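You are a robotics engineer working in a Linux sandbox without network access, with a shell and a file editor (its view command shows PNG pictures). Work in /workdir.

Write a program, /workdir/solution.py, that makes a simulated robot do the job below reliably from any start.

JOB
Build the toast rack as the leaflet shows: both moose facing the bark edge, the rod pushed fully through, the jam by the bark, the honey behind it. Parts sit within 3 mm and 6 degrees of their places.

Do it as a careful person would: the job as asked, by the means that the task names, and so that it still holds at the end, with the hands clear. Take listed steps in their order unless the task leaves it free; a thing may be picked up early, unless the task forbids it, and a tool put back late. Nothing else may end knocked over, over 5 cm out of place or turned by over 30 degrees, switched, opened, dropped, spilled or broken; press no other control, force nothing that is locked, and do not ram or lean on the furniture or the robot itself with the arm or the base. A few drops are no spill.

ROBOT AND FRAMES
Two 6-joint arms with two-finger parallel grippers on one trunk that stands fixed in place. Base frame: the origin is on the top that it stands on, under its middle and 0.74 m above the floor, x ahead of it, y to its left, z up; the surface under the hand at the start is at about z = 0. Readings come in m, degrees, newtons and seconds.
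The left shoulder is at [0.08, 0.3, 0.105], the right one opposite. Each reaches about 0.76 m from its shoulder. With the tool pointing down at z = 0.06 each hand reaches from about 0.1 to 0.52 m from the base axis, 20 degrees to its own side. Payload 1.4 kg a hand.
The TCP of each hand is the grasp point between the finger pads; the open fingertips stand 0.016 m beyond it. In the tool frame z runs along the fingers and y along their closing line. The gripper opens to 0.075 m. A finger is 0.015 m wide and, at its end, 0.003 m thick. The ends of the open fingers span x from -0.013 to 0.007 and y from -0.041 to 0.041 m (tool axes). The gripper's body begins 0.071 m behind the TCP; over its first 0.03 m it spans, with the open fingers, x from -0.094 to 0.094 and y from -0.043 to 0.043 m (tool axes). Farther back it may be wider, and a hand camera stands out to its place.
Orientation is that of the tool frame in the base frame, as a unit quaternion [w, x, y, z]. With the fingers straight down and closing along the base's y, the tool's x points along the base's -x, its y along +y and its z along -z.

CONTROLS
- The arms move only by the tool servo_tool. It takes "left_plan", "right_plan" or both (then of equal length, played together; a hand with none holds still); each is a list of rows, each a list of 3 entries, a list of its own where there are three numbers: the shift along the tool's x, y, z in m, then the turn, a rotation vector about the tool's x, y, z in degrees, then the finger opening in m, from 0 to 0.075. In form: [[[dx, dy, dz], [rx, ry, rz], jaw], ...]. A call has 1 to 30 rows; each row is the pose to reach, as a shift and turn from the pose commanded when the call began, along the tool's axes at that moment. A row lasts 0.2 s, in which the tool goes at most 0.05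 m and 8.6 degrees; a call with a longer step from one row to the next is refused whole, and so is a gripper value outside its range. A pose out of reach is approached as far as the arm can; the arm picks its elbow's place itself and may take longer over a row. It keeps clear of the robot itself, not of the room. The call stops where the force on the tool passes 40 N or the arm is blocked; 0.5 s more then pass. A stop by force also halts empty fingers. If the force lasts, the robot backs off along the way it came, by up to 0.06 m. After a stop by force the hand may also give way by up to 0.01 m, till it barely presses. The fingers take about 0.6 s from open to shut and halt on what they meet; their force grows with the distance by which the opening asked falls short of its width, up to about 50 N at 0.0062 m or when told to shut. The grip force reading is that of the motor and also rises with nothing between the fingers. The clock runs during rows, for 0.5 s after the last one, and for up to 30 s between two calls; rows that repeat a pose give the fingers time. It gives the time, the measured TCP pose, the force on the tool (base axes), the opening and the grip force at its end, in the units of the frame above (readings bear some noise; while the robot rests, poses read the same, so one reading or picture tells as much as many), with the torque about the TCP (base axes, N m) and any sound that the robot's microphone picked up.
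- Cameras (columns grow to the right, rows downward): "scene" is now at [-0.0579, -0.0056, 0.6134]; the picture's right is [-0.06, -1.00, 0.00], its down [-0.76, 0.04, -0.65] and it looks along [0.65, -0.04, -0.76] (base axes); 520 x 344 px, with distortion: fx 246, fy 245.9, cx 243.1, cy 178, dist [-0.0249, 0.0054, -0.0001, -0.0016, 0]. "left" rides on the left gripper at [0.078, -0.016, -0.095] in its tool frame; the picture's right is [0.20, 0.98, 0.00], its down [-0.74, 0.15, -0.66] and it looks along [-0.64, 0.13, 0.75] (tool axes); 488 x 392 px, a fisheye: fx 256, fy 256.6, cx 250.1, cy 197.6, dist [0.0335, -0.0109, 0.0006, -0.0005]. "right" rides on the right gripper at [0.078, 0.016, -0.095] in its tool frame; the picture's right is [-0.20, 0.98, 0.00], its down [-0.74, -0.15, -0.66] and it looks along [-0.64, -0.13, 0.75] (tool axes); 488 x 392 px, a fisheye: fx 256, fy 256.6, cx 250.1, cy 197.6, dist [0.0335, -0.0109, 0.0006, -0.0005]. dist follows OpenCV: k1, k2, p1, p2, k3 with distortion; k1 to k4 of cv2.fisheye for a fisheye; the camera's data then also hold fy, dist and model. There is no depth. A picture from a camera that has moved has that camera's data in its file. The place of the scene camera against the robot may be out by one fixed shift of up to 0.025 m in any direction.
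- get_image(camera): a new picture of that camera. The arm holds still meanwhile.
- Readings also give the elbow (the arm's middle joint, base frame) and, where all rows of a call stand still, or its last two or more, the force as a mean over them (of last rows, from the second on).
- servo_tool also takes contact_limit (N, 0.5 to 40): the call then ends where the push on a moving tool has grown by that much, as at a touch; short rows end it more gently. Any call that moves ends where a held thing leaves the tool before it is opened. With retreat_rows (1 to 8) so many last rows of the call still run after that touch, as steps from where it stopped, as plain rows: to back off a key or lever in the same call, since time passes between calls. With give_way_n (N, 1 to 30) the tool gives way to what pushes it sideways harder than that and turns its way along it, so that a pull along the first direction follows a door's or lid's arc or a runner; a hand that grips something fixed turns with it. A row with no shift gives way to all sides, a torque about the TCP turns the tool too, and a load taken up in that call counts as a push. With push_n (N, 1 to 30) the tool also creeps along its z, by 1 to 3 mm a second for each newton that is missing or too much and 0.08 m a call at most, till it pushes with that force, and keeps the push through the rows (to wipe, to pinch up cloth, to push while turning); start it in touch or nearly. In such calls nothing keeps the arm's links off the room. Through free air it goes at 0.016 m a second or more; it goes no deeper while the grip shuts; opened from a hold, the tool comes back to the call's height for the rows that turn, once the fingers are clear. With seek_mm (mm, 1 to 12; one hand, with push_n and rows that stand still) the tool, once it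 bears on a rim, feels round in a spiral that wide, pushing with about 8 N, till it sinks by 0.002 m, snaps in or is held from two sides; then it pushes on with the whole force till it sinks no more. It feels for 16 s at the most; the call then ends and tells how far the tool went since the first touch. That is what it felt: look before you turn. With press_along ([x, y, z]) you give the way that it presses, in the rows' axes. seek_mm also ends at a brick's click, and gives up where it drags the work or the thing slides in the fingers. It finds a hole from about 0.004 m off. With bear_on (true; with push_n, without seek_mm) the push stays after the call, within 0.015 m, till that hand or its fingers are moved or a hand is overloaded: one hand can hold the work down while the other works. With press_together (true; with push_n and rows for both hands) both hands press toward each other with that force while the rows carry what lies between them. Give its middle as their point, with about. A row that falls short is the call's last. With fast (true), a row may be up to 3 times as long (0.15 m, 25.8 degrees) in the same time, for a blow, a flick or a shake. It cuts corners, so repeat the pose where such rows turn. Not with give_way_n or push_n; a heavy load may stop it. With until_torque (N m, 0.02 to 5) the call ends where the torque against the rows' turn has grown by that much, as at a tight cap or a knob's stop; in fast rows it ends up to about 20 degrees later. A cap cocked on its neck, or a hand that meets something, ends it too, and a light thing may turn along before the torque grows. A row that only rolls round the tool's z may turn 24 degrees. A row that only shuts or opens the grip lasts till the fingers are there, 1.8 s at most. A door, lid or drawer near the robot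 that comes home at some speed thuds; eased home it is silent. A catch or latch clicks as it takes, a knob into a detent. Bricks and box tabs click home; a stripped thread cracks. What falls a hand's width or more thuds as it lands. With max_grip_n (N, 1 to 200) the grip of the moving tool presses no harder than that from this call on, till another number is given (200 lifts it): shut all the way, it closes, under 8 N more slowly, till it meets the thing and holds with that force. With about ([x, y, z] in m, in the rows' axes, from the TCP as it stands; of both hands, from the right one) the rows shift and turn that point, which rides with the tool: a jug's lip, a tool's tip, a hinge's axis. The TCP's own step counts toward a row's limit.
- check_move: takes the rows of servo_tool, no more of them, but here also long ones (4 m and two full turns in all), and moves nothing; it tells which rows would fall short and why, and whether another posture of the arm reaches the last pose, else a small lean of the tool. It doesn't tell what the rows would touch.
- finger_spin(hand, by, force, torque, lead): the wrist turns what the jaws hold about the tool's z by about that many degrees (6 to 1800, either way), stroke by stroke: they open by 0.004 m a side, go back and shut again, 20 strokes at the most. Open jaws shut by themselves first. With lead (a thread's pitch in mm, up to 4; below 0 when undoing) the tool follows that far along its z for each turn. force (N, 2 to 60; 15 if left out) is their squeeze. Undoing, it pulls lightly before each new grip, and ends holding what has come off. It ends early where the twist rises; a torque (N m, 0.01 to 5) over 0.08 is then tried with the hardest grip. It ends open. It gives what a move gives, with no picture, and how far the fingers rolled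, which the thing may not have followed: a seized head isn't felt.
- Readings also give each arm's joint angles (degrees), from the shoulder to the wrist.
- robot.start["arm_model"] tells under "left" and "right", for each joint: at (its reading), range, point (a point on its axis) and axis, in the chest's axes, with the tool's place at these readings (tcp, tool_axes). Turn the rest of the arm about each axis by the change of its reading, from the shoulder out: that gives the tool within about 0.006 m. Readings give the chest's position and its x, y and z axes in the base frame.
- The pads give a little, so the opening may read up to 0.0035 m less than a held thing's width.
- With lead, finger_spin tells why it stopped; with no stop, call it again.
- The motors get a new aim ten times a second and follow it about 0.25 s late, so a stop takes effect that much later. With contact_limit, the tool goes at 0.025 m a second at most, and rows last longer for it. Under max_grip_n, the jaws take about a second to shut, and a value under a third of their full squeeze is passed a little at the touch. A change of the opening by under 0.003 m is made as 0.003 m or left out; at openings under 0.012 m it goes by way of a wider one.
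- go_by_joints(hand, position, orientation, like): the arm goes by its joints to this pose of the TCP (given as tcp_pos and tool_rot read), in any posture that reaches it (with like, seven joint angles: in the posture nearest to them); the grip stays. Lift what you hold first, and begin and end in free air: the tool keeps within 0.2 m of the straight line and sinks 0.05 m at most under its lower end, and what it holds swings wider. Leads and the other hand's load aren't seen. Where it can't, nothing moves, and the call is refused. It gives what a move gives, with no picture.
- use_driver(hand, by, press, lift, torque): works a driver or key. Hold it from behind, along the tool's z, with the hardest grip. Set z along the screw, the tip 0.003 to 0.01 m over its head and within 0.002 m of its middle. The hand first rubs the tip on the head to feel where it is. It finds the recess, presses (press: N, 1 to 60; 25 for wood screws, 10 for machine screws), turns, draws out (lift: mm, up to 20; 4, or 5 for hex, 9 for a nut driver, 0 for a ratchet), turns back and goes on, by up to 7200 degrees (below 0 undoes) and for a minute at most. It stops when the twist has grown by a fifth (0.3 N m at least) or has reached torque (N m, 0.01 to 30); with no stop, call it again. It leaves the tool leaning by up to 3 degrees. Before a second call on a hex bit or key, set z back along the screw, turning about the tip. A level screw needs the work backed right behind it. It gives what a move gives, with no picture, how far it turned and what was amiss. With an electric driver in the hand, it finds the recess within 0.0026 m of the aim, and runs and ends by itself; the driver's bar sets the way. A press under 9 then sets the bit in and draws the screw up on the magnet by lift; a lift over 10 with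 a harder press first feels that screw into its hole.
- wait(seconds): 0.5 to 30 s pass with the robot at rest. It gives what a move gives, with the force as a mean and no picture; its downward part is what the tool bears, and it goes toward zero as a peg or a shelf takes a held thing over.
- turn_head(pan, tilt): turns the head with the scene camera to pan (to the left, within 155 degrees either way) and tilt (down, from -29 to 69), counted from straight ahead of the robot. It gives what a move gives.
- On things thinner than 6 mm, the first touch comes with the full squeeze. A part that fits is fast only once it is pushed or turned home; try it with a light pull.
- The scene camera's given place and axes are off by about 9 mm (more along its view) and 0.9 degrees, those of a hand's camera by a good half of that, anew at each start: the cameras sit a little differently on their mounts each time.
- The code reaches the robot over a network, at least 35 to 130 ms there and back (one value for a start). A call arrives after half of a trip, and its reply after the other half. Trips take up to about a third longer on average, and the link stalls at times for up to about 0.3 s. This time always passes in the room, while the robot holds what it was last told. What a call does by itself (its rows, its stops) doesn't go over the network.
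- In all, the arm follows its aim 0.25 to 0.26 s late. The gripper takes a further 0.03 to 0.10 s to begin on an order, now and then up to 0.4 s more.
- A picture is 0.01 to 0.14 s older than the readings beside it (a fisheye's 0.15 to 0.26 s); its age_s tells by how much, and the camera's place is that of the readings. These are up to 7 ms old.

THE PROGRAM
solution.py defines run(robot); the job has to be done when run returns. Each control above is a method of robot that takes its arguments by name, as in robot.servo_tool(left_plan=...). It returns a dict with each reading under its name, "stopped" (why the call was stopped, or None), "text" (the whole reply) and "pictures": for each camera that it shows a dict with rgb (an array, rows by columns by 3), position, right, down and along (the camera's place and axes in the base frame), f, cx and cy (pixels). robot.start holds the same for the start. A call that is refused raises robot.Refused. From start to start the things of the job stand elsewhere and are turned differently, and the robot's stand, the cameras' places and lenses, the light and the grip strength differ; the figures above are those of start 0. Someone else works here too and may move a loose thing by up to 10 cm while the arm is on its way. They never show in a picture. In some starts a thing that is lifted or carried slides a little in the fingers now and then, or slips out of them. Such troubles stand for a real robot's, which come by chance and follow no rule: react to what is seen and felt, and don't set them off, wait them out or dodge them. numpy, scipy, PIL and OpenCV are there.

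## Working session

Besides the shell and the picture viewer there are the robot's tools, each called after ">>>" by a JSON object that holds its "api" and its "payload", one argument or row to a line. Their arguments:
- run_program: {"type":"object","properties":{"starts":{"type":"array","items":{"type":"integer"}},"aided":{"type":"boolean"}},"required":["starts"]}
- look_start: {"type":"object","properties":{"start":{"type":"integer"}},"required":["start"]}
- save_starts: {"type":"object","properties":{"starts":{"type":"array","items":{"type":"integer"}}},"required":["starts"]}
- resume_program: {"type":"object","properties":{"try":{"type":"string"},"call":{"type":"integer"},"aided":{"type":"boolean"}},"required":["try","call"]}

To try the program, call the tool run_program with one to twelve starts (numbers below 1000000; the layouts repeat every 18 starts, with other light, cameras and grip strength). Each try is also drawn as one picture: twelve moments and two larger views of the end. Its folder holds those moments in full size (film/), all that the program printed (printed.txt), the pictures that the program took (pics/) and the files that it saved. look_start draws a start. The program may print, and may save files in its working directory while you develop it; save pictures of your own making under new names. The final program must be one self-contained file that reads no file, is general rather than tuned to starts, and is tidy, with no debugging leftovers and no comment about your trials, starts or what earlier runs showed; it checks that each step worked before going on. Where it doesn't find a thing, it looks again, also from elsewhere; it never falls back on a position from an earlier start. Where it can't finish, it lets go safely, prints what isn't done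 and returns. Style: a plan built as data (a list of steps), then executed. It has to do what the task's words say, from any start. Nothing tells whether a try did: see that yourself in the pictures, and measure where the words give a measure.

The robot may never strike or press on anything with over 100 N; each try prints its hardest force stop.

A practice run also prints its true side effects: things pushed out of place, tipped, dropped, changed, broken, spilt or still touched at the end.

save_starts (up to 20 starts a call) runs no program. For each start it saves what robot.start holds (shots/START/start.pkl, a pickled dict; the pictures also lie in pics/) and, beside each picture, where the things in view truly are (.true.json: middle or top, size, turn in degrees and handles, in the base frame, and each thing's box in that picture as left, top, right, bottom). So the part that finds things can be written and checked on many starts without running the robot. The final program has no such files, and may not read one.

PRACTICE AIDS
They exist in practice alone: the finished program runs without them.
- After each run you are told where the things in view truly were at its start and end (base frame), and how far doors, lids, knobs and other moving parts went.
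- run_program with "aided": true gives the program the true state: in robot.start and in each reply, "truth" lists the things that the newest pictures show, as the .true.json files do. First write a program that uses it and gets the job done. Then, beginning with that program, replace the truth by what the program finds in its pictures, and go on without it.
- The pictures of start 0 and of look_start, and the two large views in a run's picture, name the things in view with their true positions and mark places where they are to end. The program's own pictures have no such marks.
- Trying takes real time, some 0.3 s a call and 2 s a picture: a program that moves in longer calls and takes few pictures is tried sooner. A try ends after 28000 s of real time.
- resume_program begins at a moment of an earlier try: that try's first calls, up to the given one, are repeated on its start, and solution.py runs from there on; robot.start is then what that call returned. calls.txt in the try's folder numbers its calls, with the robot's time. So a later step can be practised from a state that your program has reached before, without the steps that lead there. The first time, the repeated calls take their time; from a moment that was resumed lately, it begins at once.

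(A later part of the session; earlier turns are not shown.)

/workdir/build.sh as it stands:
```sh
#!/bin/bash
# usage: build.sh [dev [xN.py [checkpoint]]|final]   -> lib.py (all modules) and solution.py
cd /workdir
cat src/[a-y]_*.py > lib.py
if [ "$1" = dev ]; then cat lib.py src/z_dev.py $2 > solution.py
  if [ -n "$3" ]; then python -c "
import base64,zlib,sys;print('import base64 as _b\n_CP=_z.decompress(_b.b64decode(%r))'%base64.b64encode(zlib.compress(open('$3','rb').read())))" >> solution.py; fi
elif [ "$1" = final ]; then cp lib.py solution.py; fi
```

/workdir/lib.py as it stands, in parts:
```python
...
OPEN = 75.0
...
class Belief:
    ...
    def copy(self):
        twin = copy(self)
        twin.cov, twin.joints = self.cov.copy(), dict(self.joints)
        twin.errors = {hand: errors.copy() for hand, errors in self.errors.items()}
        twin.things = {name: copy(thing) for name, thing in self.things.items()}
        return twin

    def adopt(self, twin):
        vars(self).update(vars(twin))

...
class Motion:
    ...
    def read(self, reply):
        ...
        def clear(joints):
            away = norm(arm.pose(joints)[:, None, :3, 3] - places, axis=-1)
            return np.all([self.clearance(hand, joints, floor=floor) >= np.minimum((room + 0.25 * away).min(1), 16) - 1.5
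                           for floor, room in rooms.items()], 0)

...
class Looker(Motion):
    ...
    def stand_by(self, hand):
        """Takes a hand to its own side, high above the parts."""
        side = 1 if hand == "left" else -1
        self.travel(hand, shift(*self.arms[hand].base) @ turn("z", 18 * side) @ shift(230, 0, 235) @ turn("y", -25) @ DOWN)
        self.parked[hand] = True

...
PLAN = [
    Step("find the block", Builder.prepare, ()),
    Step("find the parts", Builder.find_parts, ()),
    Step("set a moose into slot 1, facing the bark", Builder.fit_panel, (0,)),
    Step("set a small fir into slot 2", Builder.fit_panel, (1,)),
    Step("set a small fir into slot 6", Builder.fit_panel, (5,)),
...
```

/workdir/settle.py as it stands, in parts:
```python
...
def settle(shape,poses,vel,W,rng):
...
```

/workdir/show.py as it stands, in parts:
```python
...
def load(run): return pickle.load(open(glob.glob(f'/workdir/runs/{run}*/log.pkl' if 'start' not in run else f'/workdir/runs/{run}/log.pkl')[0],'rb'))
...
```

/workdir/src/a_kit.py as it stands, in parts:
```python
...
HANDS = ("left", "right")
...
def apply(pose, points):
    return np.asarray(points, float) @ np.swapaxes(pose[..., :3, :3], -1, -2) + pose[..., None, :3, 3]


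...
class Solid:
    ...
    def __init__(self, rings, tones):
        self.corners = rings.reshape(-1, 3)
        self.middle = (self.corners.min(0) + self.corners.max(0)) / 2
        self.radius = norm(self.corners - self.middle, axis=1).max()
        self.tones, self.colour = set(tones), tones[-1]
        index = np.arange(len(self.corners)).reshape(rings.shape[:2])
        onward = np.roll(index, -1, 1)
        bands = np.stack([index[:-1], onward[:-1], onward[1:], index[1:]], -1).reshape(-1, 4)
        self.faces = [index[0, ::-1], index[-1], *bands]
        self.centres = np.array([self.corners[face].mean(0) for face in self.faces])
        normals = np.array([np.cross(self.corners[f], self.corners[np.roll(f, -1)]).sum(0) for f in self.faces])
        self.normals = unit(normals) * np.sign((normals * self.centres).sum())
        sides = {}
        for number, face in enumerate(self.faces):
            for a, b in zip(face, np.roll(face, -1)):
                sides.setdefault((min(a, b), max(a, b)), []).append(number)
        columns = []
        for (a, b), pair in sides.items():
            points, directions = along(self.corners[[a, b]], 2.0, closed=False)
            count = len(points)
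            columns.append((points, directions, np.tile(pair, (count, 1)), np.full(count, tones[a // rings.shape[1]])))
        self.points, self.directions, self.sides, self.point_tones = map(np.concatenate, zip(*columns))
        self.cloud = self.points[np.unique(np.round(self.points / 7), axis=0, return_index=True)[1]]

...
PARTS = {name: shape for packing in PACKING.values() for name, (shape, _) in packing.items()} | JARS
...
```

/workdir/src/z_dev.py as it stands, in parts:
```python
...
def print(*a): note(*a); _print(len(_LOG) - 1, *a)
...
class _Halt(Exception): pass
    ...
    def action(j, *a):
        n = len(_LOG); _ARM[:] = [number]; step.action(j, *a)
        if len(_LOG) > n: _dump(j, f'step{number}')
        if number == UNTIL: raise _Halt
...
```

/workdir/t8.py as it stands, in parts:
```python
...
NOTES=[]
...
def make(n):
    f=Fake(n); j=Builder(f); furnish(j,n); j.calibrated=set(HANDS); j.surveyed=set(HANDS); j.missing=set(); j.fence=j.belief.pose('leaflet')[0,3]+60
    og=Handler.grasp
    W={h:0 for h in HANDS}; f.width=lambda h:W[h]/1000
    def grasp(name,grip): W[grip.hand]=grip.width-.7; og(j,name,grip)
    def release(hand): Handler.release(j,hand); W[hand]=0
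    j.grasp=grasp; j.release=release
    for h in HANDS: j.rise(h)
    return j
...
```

```bash
cd /workdir && cat > t10.py <<'EOF'
"""offline: plan from simulated falls"""
from t8 import *
import collections
F=pickle.load(open('falls0.pkl','rb'))+pickle.load(open('falls1.pkl','rb'))
_c={}
def setup(f):
    n=f['n']
    if n not in _c:
        j=make(n)
        for h in HANDS: j.stand_by(h)
        _c.clear(); _c[n]=j,j.belief.copy(),dict(j.robot.r),dict(j.robot.P)
    j,b0,r,P=_c[n]; j.belief.adopt(b0.copy()); j.robot.r=dict(r); j.robot.P=dict(P); j.held={h:None for h in HANDS}; j.asked={h:OPEN for h in HANDS}; j.parked={h:True for h in HANDS}; j.missing=set(); j.stroke=[]
    for h in HANDS: j.robot.r[h+'_finger_gap']=0.075
    j.W.update({h:0 for h in HANDS}); j.read(j.robot.r); b=j.belief
    for k,(p,l) in f['things'].items(): b.things[k].parent,b.things[k].local=p,l
    b.things[f['name']].parent,b.things[f['name']].local=None,f['pose']
    return j
def attitude(f):
    P=f['pose']; s=PARTS[f['name']]; ax=P[2,1] if isinstance(s,Prism) else P[2,2]; z=apply(P,s.corners)[:,2]
    return round(float(np.degrees(np.arccos(min(1,abs(ax)))))),round(z.min()),round(z.max())
if __name__=='__main__':
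    res={}; ids=eval(sys.argv[2]) if len(sys.argv)>2 else range(len(F))
    for i in ids:
        f=F[i]; j=setup(f); NOTES.clear(); step=PLAN[f['step']]; t=time.process_time(); r='ok'
        try: step.action(j,*step.arguments)
        except Trouble as e: r=str(e)
        first=[a for a in NOTES if a[0]=='take'][:1]
        if r=='ok' and first and first[0][1]!=f['name']: r='twin'
        res[i]=r
        print(i,f['n'],f['name'],attitude(f),f'cpu {time.process_time()-t:.0f}',' '.join((f"{a[3][0]}:w{a[6]:.0f}" if a[0]=='take' else f"pass" if a[0]=='pass' else a[0]) for a in NOTES if a[0] in('take','pass','drag')),r,flush=True)
    pickle.dump(res,open(sys.argv[1],'wb')); print(collections.Counter(res.values()))
EOF
sed -i 's/    W={h:0 for h in HANDS}; f.width/    W=j.W={h:0 for h in HANDS}; f.width/' t8.py
./build.sh dev x0.py && (OMP_NUM_THREADS=1 nohup python t10.py r10.pkl > t10.out 2>&1 &) ; sleep 60; cat t10.out
```

```text
0 0 first moose (0, 34, 40) cpu 6 r:w40 pass ok
1 0 first moose (58, -3, 89) cpu 6 r:w54 pass pass ok
2 0 first moose (29, -6, 57) cpu 1 l:w6 twin
3 0 first moose (78, 9, 112) cpu 6 l:w6 the left hand found no clear way
4 0 second small fir (17, 6, 37) cpu 1 r:w6 twin
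5 0 second small fir (57, -1, 71) cpu 5 r:w6 pass ok
6 0 second small fir (7, 27, 43) cpu 2 r:w40 pass ok
7 0 second small fir (0, 34, 40) cpu 2 r:w40 pass ok
8 0 first small fir (16, 3, 31) cpu 1 l:w6 no grip picks the first small fir up
9 0 first small fir (20, 4, 42) cpu 2 r:w40 pass ok
10 0 first small fir (7, 20, 36) cpu 2 r:w56 pass ok
11 0 first small fir (15, 20, 49) cpu 2 r:w56 pass ok
12 0 second medium fir (9, -6, 18) cpu 2 l:w56 pass ok
13 0 second medium fir (20, 0, 33) cpu 1 r:w6 twin
14 0 second medium fir (80, 33, 144) cpu 1 l:w6 ok
15 0 second medium fir (28, -6, 38) cpu 1 r:w6 twin
16 0 first medium fir (0, -6, 0) cpu 1 l:w6 no grip picks the first medium fir up
17 0 first medium fir (68, 32, 138) cpu 0 l:w6 ok
18 0 first medium fir (23, 0, 37) cpu 2 l:w40 pass ok
19 0 first medium fir (26, -6, 36) cpu 3 r:w40 pass ok
20 0 tall fir (0, 0, 6) cpu 4 l:w56 pass ok
21 0 tall fir (15, 6, 35) cpu 4 l:w56 pass ok
22 0 tall fir (5, -6, 11) cpu 1 l:w6 no grip picks the tall fir up
```

```bash
cd /workdir && pkill -f t10.py; sed -i 's/np.unique(np.round(self.points \/ 7), axis=0/np.unique(self.points \/\/ 8, axis=0/' src/a_kit.py && ./build.sh dev x0.py && python -c "
from lib import *
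print([len(s.cloud) for s in PARTS.values()])" && cp lib.py /tmp/lib_snapshot.py && (OMP_NUM_THREADS=1 nohup sh -c "python settle.py 0 0 2 4 6 8 10 12 14; python settle.py 1 1 3 5 7 9 11 13 15;  python t10.py r10.pkl > t10.out" > settle.out 2>&1 &)
```

```text
[124, 124, 124, 96, 96, 108, 108, 132, 160, 160]
```

>>> {"api": "run_program", "payload": {
  "starts": [32,33,34,35,36,37]
}}

```text
start 32: the program ran to its end; ended at 702 s after 468 calls; force stops 0; side effects: none; picture: runs/017_start32/film.png
truly, at the start (base frame, m): slotted maple block middle [0.338, 0.009, 0.017], turned -88.0 degrees; moose end panel middle [0.34, 0.348, 0.065], turned -90.0 degrees; small fir divider middle [0.342, -0.211, 0.058], turned -90.0 degrees; medium fir divider middle [0.427, -0.21, 0.068], turned -90.0 degrees; tall fir divider middle [0.425, 0.232, 0.078], turned -90.0 degrees; medium fir divider middle [0.427, -0.326, 0.068], turned -90.0 degrees; small fir divider middle [0.342, -0.327, 0.058], turned -90.0 degrees; moose end panel middle [0.34, 0.232, 0.065], turned -90.0 degrees; brass tie rod middle [0.243, -0.269, 0.027], turned -90.0 degrees; mini jam jar middle [0.265, 0.391, 0.035], turned -41.0 degrees; mini honey jar middle [0.209, 0.074, 0.025], turned 106.0 degrees; moose parts board middle [0.335, 0.29, 0.013], turned -90.0 degrees; fir parts board middle [0.337, -0.269, 0.014], turned -90.0 degrees; leaflet middle [0.611, -0.012, 0.133], turned -90.0 degrees; cracker pack middle [0.28, -0.637, 0.011], turned -88.0 degrees; marshmallow pack middle [0.18, -0.653, 0.012], turned -94.0 degrees
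truly, at the end (base frame, m): slotted maple block middle [0.338, 0.009, 0.017], turned -88.0 degrees; moose end panel middle [0.338, 0.051, 0.073], turned 2.0 degrees; small fir divider middle [0.343, -0.078, 0.066], turned -178.0 degrees; medium fir divider middle [0.342, -0.052, 0.076], turned -178.0 degrees; tall fir divider middle [0.341, -0.026, 0.086], turned -178.0 degrees; medium fir divider middle [0.34, 0.0, 0.076], turned 2.0 degrees; small fir divider middle [0.339, 0.026, 0.066], turned 3.0 degrees; moose end panel middle [0.344, -0.104, 0.073], turned 2.0 degrees; brass tie rod middle [0.342, -0.033, 0.044], turned -88.0 degrees; mini jam jar middle [0.307, 0.105, 0.045], turned 19.0 degrees; mini honey jar middle [0.364, 0.108, 0.045], turned -45.0 degrees; fir parts board middle [0.337, -0.269, 0.014], turned -90.0 degrees; moose parts board middle [0.335, 0.29, 0.013], turned -90.0 degrees; cracker pack middle [0.28, -0.637, 0.011], turned -88.0 degrees; marshmallow pack middle [0.18, -0.653, 0.012], turned -94.0 degrees; milk chocolate middle [0.095, -0.655, 0.008], turned -87.0 degrees
468 The toast rack is built.
cpu 53 calls 469 time 702

start 33: the program ran to its end; ended at 986 s after 642 calls; force stops 0; side effects: none; picture: runs/017_start33/film.png
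truly, at the start (base frame, m): slotted maple block middle [0.306, 0.121, 0.017], turned -87.0 degrees; moose end panel middle [0.34, 0.448, 0.065], turned -90.0 degrees; small fir divider middle [0.324, -0.11, 0.058], turned -100.0 degrees; medium fir divider middle [0.408, -0.124, 0.068], turned -100.0 degrees; tall fir divider middle [0.425, 0.332, 0.078], turned -90.0 degrees; medium fir divider middle [0.388, -0.239, 0.068], turned -100.0 degrees; small fir divider middle [0.305, -0.224, 0.058], turned -100.0 degrees; moose end panel middle [0.34, 0.332, 0.065], turned -90.0 degrees; brass tie rod middle [0.216, -0.151, 0.027], turned -100.0 degrees; mini jam jar middle [0.36, 0.538, 0.025], turned -35.0 degrees; mini honey jar middle [0.458, 0.158, 0.025], turned 33.0 degrees; moose parts board middle [0.335, 0.39, 0.013], turned -90.0 degrees; fir parts board middle [0.309, -0.166, 0.014], turned -100.0 degrees; cracker pack middle [0.28, -0.537, 0.011], turned -88.0 degrees; leaflet middle [0.614, 0.075, 0.133], turned -92.0 degrees; marshmallow pack middle [0.18, -0.553, 0.012], turned -94.0 degrees
truly, at the end (base frame, m): slotted maple block middle [0.306, 0.121, 0.017], turned -87.0 degrees; moose end panel middle [0.313, 0.008, 0.073], turned 3.0 degrees; small fir divider middle [0.307, 0.137, 0.066], turned 3.0 degrees; medium fir divider middle [0.31, 0.06, 0.076], turned -177.0 degrees; tall fir divider middle [0.309, 0.085, 0.086], turned -177.0 degrees; medium fir divider middle [0.308, 0.111, 0.076], turned -177.0 degrees; small fir divider middle [0.311, 0.034, 0.066], turned -177.0 degrees; moose end panel middle [0.306, 0.163, 0.073], turned 3.0 degrees; brass tie rod middle [0.309, 0.08, 0.044], turned -88.0 degrees; mini jam jar middle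 [0.275, 0.216, 0.045], turned -82.0 degrees; mini honey jar middle [0.332, 0.22, 0.045], turned -54.0 degrees; moose parts board middle [0.344, 0.39, 0.013], turned -92.0 degrees; cracker pack middle [0.28, -0.537, 0.011], turned -88.0 degrees; marshmallow pack middle [0.18, -0.553, 0.012], turned -94.0 degrees; fir parts board middle [0.309, -0.166, 0.014], turned -100.0 degrees; milk chocolate middle [0.095, -0.555, 0.008], turned -87.0 degrees
truly, parts that move: brown pizza box left lid wing turns from 90 (shut) to 0 (open) degrees: 0 at the start, 0 to 0 on the way, 0 at the end; brown pizza box left back ear turns from 90 (shut) to 0 (open) degrees: 0 at the start, 0 to 0 on the way, 0 at the end
317 Setback at 'set the tall fir into slot 4': the tall fir was not where it had been
353 Setback at 'set the tall fir into slot 4': the fingers missed the tall fir
444 Setback at 'set a moose into slot 7, facing the bark': the first moose was not where it had been
642 The toast rack is built.
cpu 77 calls 643 time 986

start 34: the program ran to its end; ended at 725 s after 449 calls; force stops 0; side effects: none; picture: runs/017_start34/film.png
truly, at the start (base frame, m): slotted maple block middle [0.338, 0.009, 0.017], turned -84.0 degrees; moose end panel middle [0.349, 0.337, 0.065], turned -90.0 degrees; small fir divider middle [0.329, -0.215, 0.058], turned -88.0 degrees; medium fir divider middle [0.414, -0.211, 0.068], turned -88.0 degrees; tall fir divider middle [0.435, 0.221, 0.078], turned -90.0 degrees; medium fir divider middle [0.419, -0.327, 0.068], turned -88.0 degrees; small fir divider middle [0.334, -0.331, 0.058], turned -88.0 degrees; moose end panel middle [0.35, 0.221, 0.065], turned -90.0 degrees; brass tie rod middle [0.233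, -0.277, 0.027], turned -88.0 degrees; mini jam jar middle [0.298, 0.361, 0.035], turned 76.0 degrees; mini honey jar middle [0.172, 0.194, 0.022], turned -96.0 degrees; moose parts board middle [0.345, 0.279, 0.013], turned -90.0 degrees; fir parts board middle [0.327, -0.273, 0.014], turned -88.0 degrees; leaflet middle [0.605, 0.007, 0.133], turned -90.0 degrees; cracker pack middle [0.28, -0.637, 0.011], turned -88.0 degrees; marshmallow pack middle [0.18, -0.653, 0.012], turned -94.0 degrees
truly, at the end (base frame, m): slotted maple block middle [0.338, 0.009, 0.017], turned -84.0 degrees; moose end panel middle [0.335, 0.051, 0.073], turned 6.0 degrees; small fir divider middle [0.348, -0.078, 0.066], turned -174.0 degrees; medium fir divider middle [0.346, -0.052, 0.076], turned -174.0 degrees; tall fir divider middle [0.343, -0.026, 0.086], turned 6.0 degrees; medium fir divider middle [0.341, 0.0, 0.076], turned 6.0 degrees; small fir divider middle [0.337, 0.025, 0.066], turned 5.0 degrees; moose end panel middle [0.35, -0.104, 0.073], turned 6.0 degrees; brass tie rod middle [0.343, -0.033, 0.044], turned -85.0 degrees; mini jam jar middle [0.301, 0.103, 0.045], turned 1.0 degrees; mini honey jar middle [0.359, 0.109, 0.045], turned 62.0 degrees; moose parts board middle [0.344, 0.279, 0.013], turned -90.0 degrees; fir parts board middle [0.327, -0.273, 0.014], turned -88.0 degrees; cracker pack middle [0.28, -0.637, 0.011], turned -88.0 degrees; marshmallow pack middle [0.18, -0.653, 0.012], turned -94.0 degrees; milk chocolate middle [0.095, -0.655, 0.008], turned -87.0 degrees
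361 Setback at 'set the jam into the well by the bark': the fingers missed the jam
449 The toast rack is built.
cpu 57 calls 450 time 725

start 35: the program ran to its end; ended at 790 s after 456 calls; force stops 0; side effects: none; picture: runs/017_start35/film.png
truly, at the start (base frame, m): slotted maple block middle [0.303, 0.013, 0.017], turned -92.0 degrees; moose end panel middle [0.338, 0.357, 0.065], turned -90.0 degrees; small fir divider middle [0.336, -0.209, 0.058], turned -96.0 degrees; medium fir divider middle [0.421, -0.219, 0.068], turned -96.0 degrees; tall fir divider middle [0.422, 0.241, 0.078], turned -90.0 degrees; medium fir divider middle [0.408, -0.334, 0.068], turned -96.0 degrees; small fir divider middle [0.323, -0.325, 0.058], turned -96.0 degrees; moose end panel middle [0.337, 0.241, 0.065], turned -90.0 degrees; brass tie rod middle [0.231, -0.256, 0.027], turned -96.0 degrees; mini jam jar middle [0.479, 0.292, 0.025], turned 141.0 degrees; mini honey jar middle [0.455, 0.014, 0.025], turned 64.0 degrees; moose parts board middle [0.333, 0.299, 0.013], turned -90.0 degrees; fir parts board middle [0.325, -0.267, 0.014], turned -96.0 degrees; leaflet middle [0.6, -0.003, 0.133], turned -90.0 degrees; cracker pack middle [0.28, -0.637, 0.011], turned -88.0 degrees
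truly, at the end (base frame, m): slotted maple block middle [0.303, 0.013, 0.017], turned -92.0 degrees; moose end panel middle [0.305, 0.056, 0.073], turned -2.0 degrees; small fir divider middle [0.302, -0.074, 0.066], turned 178.0 degrees; medium fir divider middle [0.303, -0.048, 0.076], turned 178.0 degrees; tall fir divider middle [0.304, -0.022, 0.086], turned 178.0 degrees; medium fir divider middle [0.304, 0.004, 0.076], turned 178.0 degrees; small fir divider middle [0.305, 0.03, 0.066], turned 178.0 degrees; moose end panel middle [0.301, -0.1, 0.073], turned -2.0 degrees; brass tie rod middle [0.304, -0.028, 0.044], turned -92.0 degrees; mini jam jar middle [0.279, 0.111, 0.045], turned -73.0 degrees; mini honey jar middle [0.336, 0.11, 0.045], turned 70.0 degrees; fir parts board middle [0.325, -0.267, 0.014], turned -96.0 degrees; moose parts board middle [0.332, 0.299, 0.013], turned -90.0 degrees; cracker pack middle [0.28, -0.637, 0.011], turned -88.0 degrees; marshmallow pack middle [0.18, -0.653, 0.012], turned -94.0 degrees
423 Setback at 'set the honey into the well behind it': the left hand found no clear way
456 The toast rack is built.
cpu 54 calls 457 time 790

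start 36: the program ran to its end; ended at 643 s after 400 calls; force stops 0; side effects: none; picture: runs/017_start36/film.png
truly, at the start (base frame, m): slotted maple block middle [0.34, -0.002, 0.017], turned -85.0 degrees; moose end panel middle [0.346, 0.351, 0.065], turned -87.0 degrees; small fir divider middle [0.34, -0.219, 0.058], turned -86.0 degrees; medium fir divider middle [0.425, -0.214, 0.068], turned -86.0 degrees; tall fir divider middle [0.437, 0.24, 0.078], turned -87.0 degrees; medium fir divider middle [0.432, -0.33, 0.068], turned -86.0 degrees; small fir divider middle [0.347, -0.335, 0.058], turned -86.0 degrees; moose end panel middle [0.352, 0.236, 0.065], turned -87.0 degrees; brass tie rod middle [0.244, -0.284, 0.027], turned -86.0 degrees; mini jam jar middle [0.177, 0.186, 0.025], turned -101.0 degrees; mini honey jar middle [0.299, 0.381, 0.035], turned -130.0 degrees; moose parts board middle [0.344, 0.293, 0.013], turned -87.0 degrees; fir parts board middle [0.339, -0.278, 0.014], turned -86.0 degrees; leaflet middle [0.597, 0.001, 0.133], turned -91.0 degrees; cracker pack middle [0.28, -0.637, 0.011], turned -88.0 degrees
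truly, at the end (base frame, m): slotted maple block middle [0.34, -0.002, 0.017], turned -85.0 degrees; moose end panel middle [0.337, 0.04, 0.073], turned 5.0 degrees; small fir divider middle [0.349, -0.089, 0.066], turned -175.0 degrees; medium fir divider middle [0.347, -0.063, 0.076], turned -175.0 degrees; tall fir divider middle [0.344, -0.037, 0.086], turned 5.0 degrees; medium fir divider middle [0.342, -0.012, 0.076], turned 5.0 degrees; small fir divider middle [0.34, 0.014, 0.066], turned 5.0 degrees; moose end panel middle [0.351, -0.115, 0.073], turned 5.0 degrees; brass tie rod middle [0.344, -0.044, 0.044], turned -85.0 degrees; mini jam jar middle [0.305, 0.092, 0.045], turned -35.0 degrees; mini honey jar middle [0.361, 0.097, 0.045], turned -121.0 degrees; moose parts board middle [0.344, 0.293, 0.013], turned -87.0 degrees; fir parts board middle [0.339, -0.278, 0.014], turned -86.0 degrees; cracker pack middle [0.28, -0.637, 0.011], turned -88.0 degrees; marshmallow pack middle [0.18, -0.653, 0.012], turned -94.0 degrees; milk chocolate middle [0.095, -0.655, 0.008], turned -87.0 degrees
truly, parts that move: brown pizza box left lid wing turns from 90 (shut) to 0 (open) degrees: 0 at the start, 0 to 0 on the way, 0 at the end
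400 The toast rack is built.
cpu 48 calls 401 time 643

start 37: the program ran to its end; ended at 1085 s after 623 calls; force stops 0; side effects: none; picture: runs/017_start37/film.png
truly, at the start (base frame, m): slotted maple block middle [0.275, 0.168, 0.017], turned -97.0 degrees; moose end panel middle [0.29, 0.498, 0.065], turned -90.0 degrees; small fir divider middle [0.271, -0.069, 0.058], turned -96.0 degrees; medium fir divider middle [0.356, -0.078, 0.068], turned -96.0 degrees; tall fir divider middle [0.375, 0.382, 0.078], turned -90.0 degrees; medium fir divider middle [0.344, -0.193, 0.068], turned -96.0 degrees; small fir divider middle [0.259, -0.184, 0.058], turned -96.0 degrees; moose end panel middle [0.29, 0.382, 0.065], turned -90.0 degrees; brass tie rod middle [0.166, -0.116, 0.027], turned -96.0 degrees; mini jam jar middle [0.222, 0.419, 0.035], turned 60.0 degrees; mini honey jar middle [0.434, 0.419, 0.029], turned -171.0 degrees; moose parts board middle [0.285, 0.44, 0.013], turned -90.0 degrees; fir parts board middle [0.26, -0.126, 0.014], turned -96.0 degrees; cracker pack middle [0.23, -0.487, 0.011], turned -88.0 degrees; brown pizza box left lid wing middle [0.333, -0.612, 0.002], turned to 0.0 degrees (shut 90.0, open 0.0); marshmallow pack middle [0.13, -0.503, 0.012], turned -94.0 degrees
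truly, at the end (base frame, m): slotted maple block middle [0.275, 0.168, 0.017], turned -97.0 degrees; moose end panel middle [0.263, 0.056, 0.073], turned -7.0 degrees; small fir divider middle [0.266, 0.082, 0.066], turned 173.0 degrees; medium fir divider middle [0.269, 0.107, 0.076], turned -7.0 degrees; tall fir divider middle [0.272, 0.133, 0.086], turned 173.0 degrees; medium fir divider middle [0.276, 0.159, 0.076], turned -7.0 degrees; small fir divider middle [0.279, 0.185, 0.066], turned -7.0 degrees; moose end panel middle [0.282, 0.21, 0.073], turned -7.0 degrees; brass tie rod middle [0.272, 0.127, 0.044], turned -97.0 degrees; mini jam jar middle [0.303, -0.088, 0.039], turned 125.0 degrees; mini honey jar middle [0.434, 0.419, 0.029], turned -171.0 degrees; moose parts board middle [0.285, 0.44, 0.013], turned -90.0 degrees; cracker pack middle [0.23, -0.487, 0.011], turned -88.0 degrees; marshmallow pack middle [0.13, -0.503, 0.012], turned -94.0 degrees; brown pizza box left back ear middle [0.226, -0.602, 0.002], turned to 0.0 degrees (shut 90.0, open 0.0); fir parts board middle [0.26, -0.126, 0.014], turned -96.0 degrees
truly, parts that move: brown pizza box left lid wing turns from 90 (shut) to 0 (open) degrees: 0 at the start, 0 to 0 on the way, 0 at the end; brown pizza box left back ear turns from 90 (shut) to 0 (open) degrees: 0 at the start, 0 to 0 on the way, 0 at the end; brown pizza box left side turns from 90 (shut) to 0 (open) degrees: 0 at the start, 0 to 0 on the way, 0 at the end; brown pizza box lid flap turns from 90 (shut) to 0 (open) degrees: 0 at the start, 0 to 0 on the way, 0 at the end; brown pizza box lid turns from 90 (shut) to 0 (open) degrees: 0 at the start, 0 to 0 on the way, 0 at the end
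407 Setback at 'set the jam into the well by the bark': the fingers missed the jam
424 Setback at 'set the jam into the well by the bark': the fingers missed the jam
441 Setback at 'set the jam into the well by the bark': the fingers missed the jam
458 Setback at 'set the jam into the well by the bark': the fingers missed the jam
475 Setback at 'set the jam into the well by the bark': the fingers missed the jam
509 Setback at 'set the jam into the well by the bark': the fingers missed the jam
543 Setback at 'set the jam into the well by the bark': the fingers missed the jam
557 Setback at 'set the jam into the well by the bark': the fingers missed the jam
571 Setback at 'set the jam into the well by the bark': the fingers missed the jam
588 Setback at 'set the jam into the well by the bark': the fingers missed the jam
602 Setback at 'set the jam into the well by the bark': the fingers missed the jam
616 Setback at 'set the jam into the well by the bark': the fingers missed the jam
623 Not done: set the jam into the well by the bark; set the honey into the well behind it; look the rack over; take the hands away
cpu 96 calls 624 time 1085
```

```bash
cd /workdir; cat settle.out | tail -2; wc -l t10.out; python show.py 017_start37 notes 0 80 | grep -i loose; python show.py 017_start37 notes 392 480 | cut -c1-200
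```

```text
13 294
15 334
388 t10.out
76 # loose jam [218.8 444.6  25. ] True [202.3 422.9  36.3] [-0. -1. -0.] [-0.  0. -1.] None
392 # at ['jam'] [-0.3  1.1 -0.  -0.1 -0.3 -0.3]
393 # shut 41.4
394 # pass [249.9 -85.2 205.5] right [0. 0. 4.] [ 0.4  0.3 -0.9] None
398 # shown ['jam']
402 # before ['jam']
405 # at ['jam'] [ 2.3  1.2 -0.9 -0.4 -0.7 -0.3]
406 # shut 52.8
407 # Setback at 'set the jam into the well by the bark': the fingers missed the jam
409 # pass [407.9 128.1 178.8] right [  0.   0. -10.] [-1.  -0.2  0.3] None
413 # shown ['jam']
416 # before ['jam']
419 # at ['jam'] [-1.4  0.6 -5.3 -0.1 -0.9  0.3]
422 # at [] [-0.5  0.5  2.  -0.  -0.2  0.2]
423 # shut 53.6
424 # Setback at 'set the jam into the well by the bark': the fingers missed the jam
426 # pass [257.1 -90.3 170.2] right [  0.   0. -10.] [-1.  -0.2  0.3] None
430 # shown ['jam']
433 # before ['jam']
436 # at [] [-1.2  0.4 -3.9  0.2 -1.   0.2]
439 # at [] [-0.4  0.4  0.6  0.1 -0.1  0.1]
440 # shut 53.6
441 # Setback at 'set the jam into the well by the bark': the fingers missed the jam
443 # pass [398.2  62.7 168.1] right [  0.   0. -10.] [-1.  -0.2  0.3] None
447 # shown ['jam']
450 # before []
453 # at ['jam'] [-1.3  3.1 -1.5  0.2  0.1  0.6]
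456 # at [] [-0.5 -0.2  1.3 -0.1 -0.1  0.3]
457 # shut 53.6
458 # Setback at 'set the jam into the well by the bark': the fingers missed the jam
460 # pass [314.3  94.9 268.3] right [  0.   0. -10.] [-1.  -0.2  0.3] None
464 # shown ['jam']
467 # before ['jam']
470 # at ['jam'] [-0.1  1.5 -4.9  0.2 -0.9  0. ]
473 # at [] [-1.   1.   0.2 -0.1 -0.4  0. ]
474 # shut 54.0
475 # Setback at 'set the jam into the well by the bark': the fingers missed the jam
477 # pass [222.6  70.9 177.6] right [0. 0. 4.] [-0.5  0.2 -0.9] None
```

```bash
cd /workdir && python show.py 017_start34 notes 0 100 | grep -i loose; python show.py 017_start34 notes 345 400 | cut -c1-200; echo; python show.py 017_start33 notes 270 360 | cut -c1-200;  python show.py 017_start33 notes 400 470 | cut -c1-200
```

```text
76 # loose jam [301.1 400.8  25. ] True [286.5 367.5  33.6] [ 0. -1.  0.] [ 0. -0. -1.] None
85 # loose honey [167.7 195.1  25. ] True [163.1 197.2  24.5] [-0.  0.  1.] [-1.   0.1 -0. ] None
347 # at ['jam'] [ 0.3 -0.5 -0.3 -0.1 -0.2  0.1]
348 # shut 41.0
349 # pass [244.3  41.3 182.5] right [ 0.  0. 20.] [-0.2 -0.1 -1. ] block
352 # shown ['jam']
356 # before ['jam']
359 # at [] [-0.1  0.2 -0.8 -0.1 -0.1 -0.2]
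360 # shut 46.8
361 # Setback at 'set the jam into the well by the bark': the fingers missed the jam
363 # pass [278.8  15.6 266.7] right [ 0.  0. 20.] [ 0.  -0.3 -1. ] block
367 # shown ['jam']
370 # before ['jam']
373 # at ['jam'] [-2.   2.2  1.  -0.1 -0.3 -0.4]
376 # at ['jam'] [-0.3 -1.1  0.3 -0.1 -0.3 -0.1]
377 # shut 41.8
383 # way in ['block', 'jam']
386 # hover 0 0 1 [-0.2  0.5  2.7 -0.1 -0.1  0.1]
389 # hover 0 0 1 [ 1.3  0.4 -0.5 -0.2 -0.1 -0. ]
392 # hover 0 0 1 [ 0.4  0.1 -2.1 -0.2  0.1 -0.1]
393 # STOP 5 (right hand): the force on the tool changed by as much as  []
393 # down 1.02 [-1.6, -1.4, -1.1]
394 # STOP 2 (right hand): it sank and bears again, or is held from two []
398 # placed jam ['jam'] [-0.8 -0.2 -2.1  1.7 -0.6 -0. ]
398 # take honey 0.12 left [ 0.  0. 12.] [-0.1 -0.7 -0.7] 42.6 block

273 # hover -1 0 1 [-0.2 -0.9  0.7  0.3  0.2  0.2]
276 # hover -1 0 1 [-0.2  0.1  1.7 -0.   0.1  0. ]
277 # down 7.78 [-1.5, -1.0, 0.5]
278 # STOP 22 (left hand): the force on the tool changed by as much as  []
278 # upright [-0.6 -0.4  5.   0.2  0.2 -0.2] [-1.5, 0.2, -0.4]
282 # placed tall fir ['tall fir'] [-0.1 -0.4 -0.3 -1.4 -0.5 -0.3]
282 # take tall fir 0.72 left [ 0.  0. 82.] [-0.6  0.  -0.8] 6.0 block
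286 # before ['tall fir']
289 # at [] [ 0.4 -0.7 -1.2 -0.1 -0.1 -0.3]
317 # loose tall fir [423.3 515.6  25. ] True [396.1 468.1  78.9] [-0.8 -0.  -0.5] [-0.5  0.2  0.8] None
317 # Setback at 'set the tall fir into slot 4': the tall fir was not where it had been
319 # take tall fir 1 left [  0.   0. 100.] [ 0.5  0.  -0.9] 6.0 block
323 # before ['tall fir']
326 # at ['tall fir'] [-1.3 -3.9 -2.6  1.2  0.  -0.2]
329 # at [] [ 0.8  1.9  1.  -0.5  0.2  0.1]
342 # before []
345 # at [] [-2.5 -7.3 -1.5  1.7 -0.6  0.1]
348 # at [] [-2.8 -5.4 -0.3  1.4 -0.3 -0.5]
351 # at [] [-1.1 -3.8 -0.1  0.9 -0.3 -0.2]
352 # shut 0.0
353 # Setback at 'set the tall fir into slot 4': the fingers missed the tall fir
403 # placed tall fir ['tall fir'] [ 0.1  0.  -0.8 -0.1  0.6  0.3]
403 # take first moose 1 left [ 0.  0. 49.] [-0.3  0.  -1. ] 6.0 moose board
407 # before []
435 # loose first moose [431.  452.9  25. ] False
444 # loose first moose [334.8 534.5  25. ] True [349.8 451.8  64.8] [ 1.  -0.   0.2] [-0.2 -0.   1. ] None
444 # Setback at 'set a moose into slot 7, facing the bark': the first moose was not where it had been
446 # take first moose 1 left [ 0.  0. 49.] [-0.3  0.  -1. ] 6.0 moose board
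450 # before ['first moose']
453 # at ['first moose'] [-0.3  1.4 -2.3  0.1 -0.3 -0.1]
454 # shut 5.1
458 # way in ['moose board', 'first moose']
461 # hover 0 0 1 [ 0.5  2.1  0.3  0.2 -0.   0.3]
464 # hover 0 0 1 [-0.5 -0.4 -0.4 -0.2  0.  -0.1]
465 # down 15.09 [-0.6, -0.2, 0.2]
469 # placed first moose ['first moose'] [ 0.1 -0.3 -0.9  1.6  0.5 -0.7]
469 # take first moose 0.79 left [-18.   0.  56.] [ 0.4  0.  -0.9] 6.0 block
```

```bash
cd /workdir && python show.py 017_start37 list 66 77 | cut -c1-150 | tail -40; python show.py 017_start37 list 380 424 | cut -c1-150; python show.py 017_start37 range 386 423
```

```text
70 p70 l tall fir ok 86 0.80 m2 [-0.4  0.3 -0.1 -0.   0.1  0.1]
70 p70 l first small fir NO 0 0.00 m0 [0. 0. 0. 0. 0. 0.]
70 p70 l second small fir NO 0 0.00 m0 [0. 0. 0. 0. 0. 0.]
70 p70 l first medium fir NO 0 0.00 m0 [0. 0. 0. 0. 0. 0.]
70 p70 l second medium fir NO 0 0.00 m0 [0. 0. 0. 0. 0. 0.]
73 p73 l block ok 228 0.99 m1 [-1.3 -0.  -0.7  0.2  0.1 -0.2]
73 p73 l first moose ok 118 0.94 m2 [-0.6  0.2  1.   0.1  0.1  0.1]
73 p73 l second moose ok 38 0.86 m0 [ 0.1  0.2  0.1  0.  -0.   0.1]
73 p73 l tall fir ok 49 0.92 m0 [-0.   0.   0.1 -0.  -0.   0. ]
73 p73 l first small fir NO 0 0.00 m0 [0. 0. 0. 0. 0. 0.]
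73 p73 l second small fir NO 0 0.00 m0 [0. 0. 0. 0. 0. 0.]
73 p73 l first medium fir NO 14 0.82 m0 [ 0.  -0.6 -0.2 -0.1 -0.   0.1]
73 p73 l second medium fir NO 0 0.00 m0 [0. 0. 0. 0. 0. 0.]
76 p76 l block NO 0 0.00 m0 [0. 0. 0. 0. 0. 0.]
76 p76 l first moose ok 93 0.94 m4 [ 2.5 -1.2 -3.8 -0.7 -0.3 -0.4]
76 p76 l second moose ok 138 0.93 m1 [ 0.1 -0.  -0.1 -0.1  0.   0. ]
76 p76 l tall fir ok 105 0.95 m2 [-0.2 -0.  -0.4 -0.1  0.  -0. ]
76 p76 l first small fir NO 0 0.00 m0 [0. 0. 0. 0. 0. 0.]
76 p76 l second small fir NO 0 0.00 m0 [0. 0. 0. 0. 0. 0.]
76 p76 l first medium fir NO 0 0.00 m0 [0. 0. 0. 0. 0. 0.]
76 p76 l second medium fir NO 0 0.00 m0 [0. 0. 0. 0. 0. 0.]
76 p70 l jam ok 56 0.98 m7 [-0.2 -0.4 -0.2  2.6  0.5 -0. ]
76 p73 l jam ok 69 0.72 m5 [ 2.4  0.9  1.  -0.   0.1  0. ]
76 p76 l jam ok 59 0.61 m2 [-0.1 -1.5 -0.8 -0.7 -0.1  0.1]
76 p70 l jam ok 55 0.98 m5 [-3.2  0.7 -1.9  1.8 -0.6 -0. ]
76 p73 l jam ok 65 0.68 m2 [ 1.8 -0.9 -1.   0.   0.2  0. ]
76 p76 l jam ok 57 0.65 m1 [-0.3  1.2  1.6 -0.4 -0.1  0. ]
76 p70 l jam ok 49 0.80 m6 [-1.7 -0.3  5.2 -2.7  7.   0.1]
76 p73 l jam NO 27 0.32 m5 [ 2.2  2.4  0.9  0.  -0.6  0.1]
76 p76 l jam ok 38 0.52 m5 [ 2.  -3.1 -0.4 -0.7  0.4 -0.1]
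76 p70 l jam ok 56 0.85 m4 [-0.3  2.7  4.7  0.4 -0.1  0. ]
76 p73 l jam NO 26 0.28 m9 [ 4.1  1.6  0.8  0.1 -0.5  0.1]
76 p76 l jam ok 40 0.55 m4 [ 1.1 -3.1 -1.  -0.6  0.3 -0.1]
76 p70 l jam NO 20 0.20 m1 [-0.7  1.9  1.1 -0.4  4.  -0. ]
76 p73 l jam ok 46 0.47 m3 [-1.6  3.5 -1.8  0.1 -5.4  0. ]
76 p76 l jam NO 31 0.33 m23 [4.3 7.2 4.6 0.3 0.  1.1]
76 p70 l jam NO 20 0.18 m12 [-0.1 -0.4 -9.3 -0.8  6.4  0.1]
76 p73 l jam NO 40 0.38 m7 [ 2.7  2.1  5.3 -2.3  2.6 -0. ]
76 p76 l jam NO 21 0.23 m2 [ 0.2  2.6 -0.5  0.4 -6.1 -0.1]
76 # loose jam [218.8 444.6  25. ] True [202.3 422.9  36.3] [-0. -1. -0.] [-0.  0. -1.] None
381 p381 r block ok 24 0.80 m0 [-0.6 -0.2 -0.4 -0.   0.   0. ]
381 p381 r rod ok 18 0.90 m1 [-0.   0.6 -0.2  0.2  0.2  0. ]
381 p381 r first moose ok 141 0.80 m2 [ 0.2 -0.1  0.3 -0.1 -0.   0.1]
381 p381 r second moose ok 42 1.00 m2 [ 0.3  0.  -0.2 -0.  -0.  -0.1]
381 p381 r tall fir ok 31 0.91 m2 [-0.2  0.   0.1 -0.   0.1  0. ]
381 p381 r first small fir NO 11 0.65 m2 [-0.2 -0.2  0.1  0.  -0.   0. ]
381 p381 r second small fir ok 38 0.76 m1 [-0.1  0.   0.2  0.  -0.   0. ]
381 p381 r first medium fir NO 10 0.83 m2 [ 0.2 -0.   0.  -0.  -0.1  0. ]
381 p381 r second medium fir NO 6 0.50 m1 [ 0.  -0.   0.1  0.  -0.1  0. ]
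381 # pushed ['block', 'rod'] [-0.3  0.6 -0.3  0.2  0.2 -0. ]
384 p384 r block NO 8 0.62 m1 [-1.   1.2  1.4  0.2 -0.1  0.1]
384 p384 r rod ok 42 0.86 m6 [-1.4 -1.3  2.3 -0.3 -0.5  0. ]
384 p384 r first moose ok 89 0.82 m2 [ 0.4 -0.3  0.1  0.1  0.  -0.3]
384 p384 r second moose NO 0 0.00 m0 [0. 0. 0. 0. 0. 0.]
384 p384 r tall fir ok 18 0.95 m3 [ 0.3 -0.1 -0.2  0.1  0.   0.1]
384 p384 r first small fir NO 44 0.60 m5 [-0.  -0.1 -0.   0.2  0.1  0.1]
384 p384 r second small fir NO 0 0.00 m0 [0. 0. 0. 0. 0. 0.]
384 p384 r first medium fir ok 54 0.92 m1 [ 0.1  0.1 -0.2 -0.   0.   0. ]
384 p384 r second medium fir NO 0 0.00 m0 [0. 0. 0. 0. 0. 0.]
384 # pushed ['block', 'rod', 'rod'] [-0.2  1.  -0.2 -0.5 -0.1  0. ]
384 # take jam 0.01 left [  0.   0. -10.] [-0. -0.  1.] 42.6 None
389 p389 l jam ok 70 0.72 m3 [ 0.2  0.5 -1.1 -0.2  0.4  0.1]
389 p389 l block NO 0 0.00 m0 [0. 0. 0. 0. 0. 0.]
389 p389 l second moose NO 0 0.00 m0 [0. 0. 0. 0. 0. 0.]
389 p389 l tall fir NO 0 0.00 m0 [0. 0. 0. 0. 0. 0.]
389 p389 l second small fir NO 0 0.00 m0 [0. 0. 0. 0. 0. 0.]
389 p389 l first medium fir NO 0 0.00 m0 [0. 0. 0. 0. 0. 0.]
389 p389 l second medium fir NO 0 0.00 m0 [0. 0. 0. 0. 0. 0.]
389 # before ['jam']
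392 p392 l jam ok 79 0.69 m2 [ 0.   0.4 -0.7 -0.1  0.2  0.1]
392 p392 l block NO 0 0.00 m0 [0. 0. 0. 0. 0. 0.]
392 p392 l second moose NO 0 0.00 m0 [0. 0. 0. 0. 0. 0.]
392 p392 l tall fir NO 0 0.00 m0 [0. 0. 0. 0. 0. 0.]
392 p392 l first small fir NO 0 0.00 m0 [0. 0. 0. 0. 0. 0.]
392 p392 l second small fir NO 0 0.00 m0 [0. 0. 0. 0. 0. 0.]
392 p392 l first medium fir NO 0 0.00 m0 [0. 0. 0. 0. 0. 0.]
392 p392 l second medium fir NO 0 0.00 m0 [0. 0. 0. 0. 0. 0.]
392 # at ['jam'] [-0.3  1.1 -0.  -0.1 -0.3 -0.3]
393 # shut 41.4
394 # pass [249.9 -85.2 205.5] right [0. 0. 4.] [ 0.4  0.3 -0.9] None
398 p398 l jam ok 61 0.85 m1 [ 0.1  0.6  1.  -2.7  0.8 -0. ]
398 p398 l block NO 0 0.00 m0 [0. 0. 0. 0. 0. 0.]
398 p398 l first moose NO 0 0.00 m0 [0. 0. 0. 0. 0. 0.]
398 p398 l second moose NO 0 0.00 m0 [0. 0. 0. 0. 0. 0.]
398 p398 l tall fir NO 0 0.00 m0 [0. 0. 0. 0. 0. 0.]
398 p398 l first small fir NO 0 0.00 m0 [0. 0. 0. 0. 0. 0.]
398 p398 l second small fir NO 0 0.00 m0 [0. 0. 0. 0. 0. 0.]
398 p398 l first medium fir NO 0 0.00 m0 [0. 0. 0. 0. 0. 0.]
398 p398 l second medium fir NO 0 0.00 m0 [0. 0. 0. 0. 0. 0.]
398 # shown ['jam']
402 p402 r jam ok 31 0.91 m2 [ 2.9 -0.8  1.5  0.1  0.2 -0.3]
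402 # before ['jam']
405 p405 r jam ok 26 0.90 m2 [ 0.  -0.3 -1.1  0.6 -0.4 -0.1]
405 p405 r first moose NO 69 0.74 m3 [ 2.6 -0.2  0.7  0.  -0.2 -0.3]
405 # at ['jam'] [ 2.3  1.2 -0.9 -0.4 -0.7 -0.3]
406 # shut 52.8
407 # Setback at 'set the jam into the well by the bark': the fingers missed the jam
409 # pass [407.9 128.1 178.8] right [  0.   0. -10.] [-1.  -0.2  0.3] None
413 p413 l jam ok 43 0.61 m0 [ 0.2  0.6 -0.4  1.1 -0.6 -0. ]
413 p413 l block NO 0 0.00 m0 [0. 0. 0. 0. 0. 0.]
413 p413 l first moose NO 0 0.00 m0 [0. 0. 0. 0. 0. 0.]
413 p413 l second moose NO 0 0.00 m0 [0. 0. 0. 0. 0. 0.]
413 p413 l tall fir NO 0 0.00 m0 [0. 0. 0. 0. 0. 0.]
413 p413 l first small fir NO 0 0.00 m0 [0. 0. 0. 0. 0. 0.]
413 p413 l second small fir NO 0 0.00 m0 [0. 0. 0. 0. 0. 0.]
413 p413 l first medium fir NO 0 0.00 m0 [0. 0. 0. 0. 0. 0.]
413 p413 l second medium fir NO 0 0.00 m0 [0. 0. 0. 0. 0. 0.]
413 # shown ['jam']
416 p416 r jam ok 45 0.64 m2 [ 0.1  2.1  2.4 -1.1  0.3 -0.1]
416 p416 r block ok 51 1.00 m1 [-0.1  0.3 -1.2 -0.1  0.1 -0.1]
416 p416 r first moose NO 4 0.33 m0 [-0.1  0.1  0.  -0.   0.  -0. ]
416 p416 r second moose ok 24 0.75 m1 [-0.1 -0.   0.1  0.  -0.   0. ]
416 p416 r tall fir NO 14 0.82 m0 [-0. -0. -0. -0. -0.  0.]
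416 p416 r first small fir NO 9 0.60 m3 [ 0.3 -0.4 -0.1  0.1 -0.  -0. ]
416 p416 r second small fir ok 24 0.89 m5 [-0.2 -0.3 -0.1  0.1 -0.1  0. ]
416 p416 r first medium fir NO 0 0.00 m0 [0. 0. 0. 0. 0. 0.]
416 p416 r second medium fir ok 15 0.83 m2 [ 0.1  0.3 -0.1  0.  -0.1  0.1]
416 # before ['jam']
419 p419 r jam ok 33 0.53 m16 [-2.6 -0.8 -0.4 -0.1 -0.4  0.1]
419 p419 r block ok 45 1.00 m8 [ 0.1 -0.9 -1.8 -0.3 -0.  -0. ]
419 p419 r first moose NO 0 0.00 m0 [0. 0. 0. 0. 0. 0.]
419 p419 r second moose NO 25 0.74 m5 [-0.3 -0.5  0.   0.  -0.1  0.1]
419 p419 r tall fir NO 14 0.82 m4 [ 0.2  0.7  0.4  0.   0.  -0.1]
419 p419 r first small fir NO 0 0.00 m0 [0. 0. 0. 0. 0. 0.]
419 p419 r second small fir ok 21 0.75 m10 [-0.2 -1.   0.2  0.  -0.1  0.1]
419 p419 r first medium fir NO 0 0.00 m0 [0. 0. 0. 0. 0. 0.]
419 p419 r second medium fir NO 10 0.56 m3 [-0.1  0.4 -0.1  0.  -0.   0.1]
419 # at ['jam'] [-1.4  0.6 -5.3 -0.1 -0.9  0.3]
422 p422 r jam NO 31 0.47 m2 [-0.6  0.8  0.4 -0.4  0.1 -0.1]
422 p422 r block ok 46 1.00 m0 [-0.3 -0.1 -0.2 -0.   0.   0. ]
422 p422 r first moose NO 0 0.00 m0 [0. 0. 0. 0. 0. 0.]
422 p422 r second moose ok 27 0.84 m1 [-0.2 -0.1  0.1 -0.  -0.1  0. ]
422 p422 r tall fir NO 12 0.80 m0 [ 0.1 -0.2 -0.2  0.   0.   0. ]
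422 p422 r first small fir NO 0 0.00 m0 [0. 0. 0. 0. 0. 0.]
422 p422 r second small fir ok 20 0.91 m3 [-0.2 -0.3  0.3  0.  -0.   0. ]
422 p422 r first medium fir NO 0 0.00 m0 [0. 0. 0. 0. 0. 0.]
422 p422 r second medium fir NO 10 0.48 m4 [-0.1  0.5 -0.4  0.  -0.   0.1]
422 # at [] [-0.5  0.5  2.  -0.  -0.2  0.2]
423 # shut 53.6
424 # Setback at 'set the jam into the well by the bark': the fingers missed the jam
```

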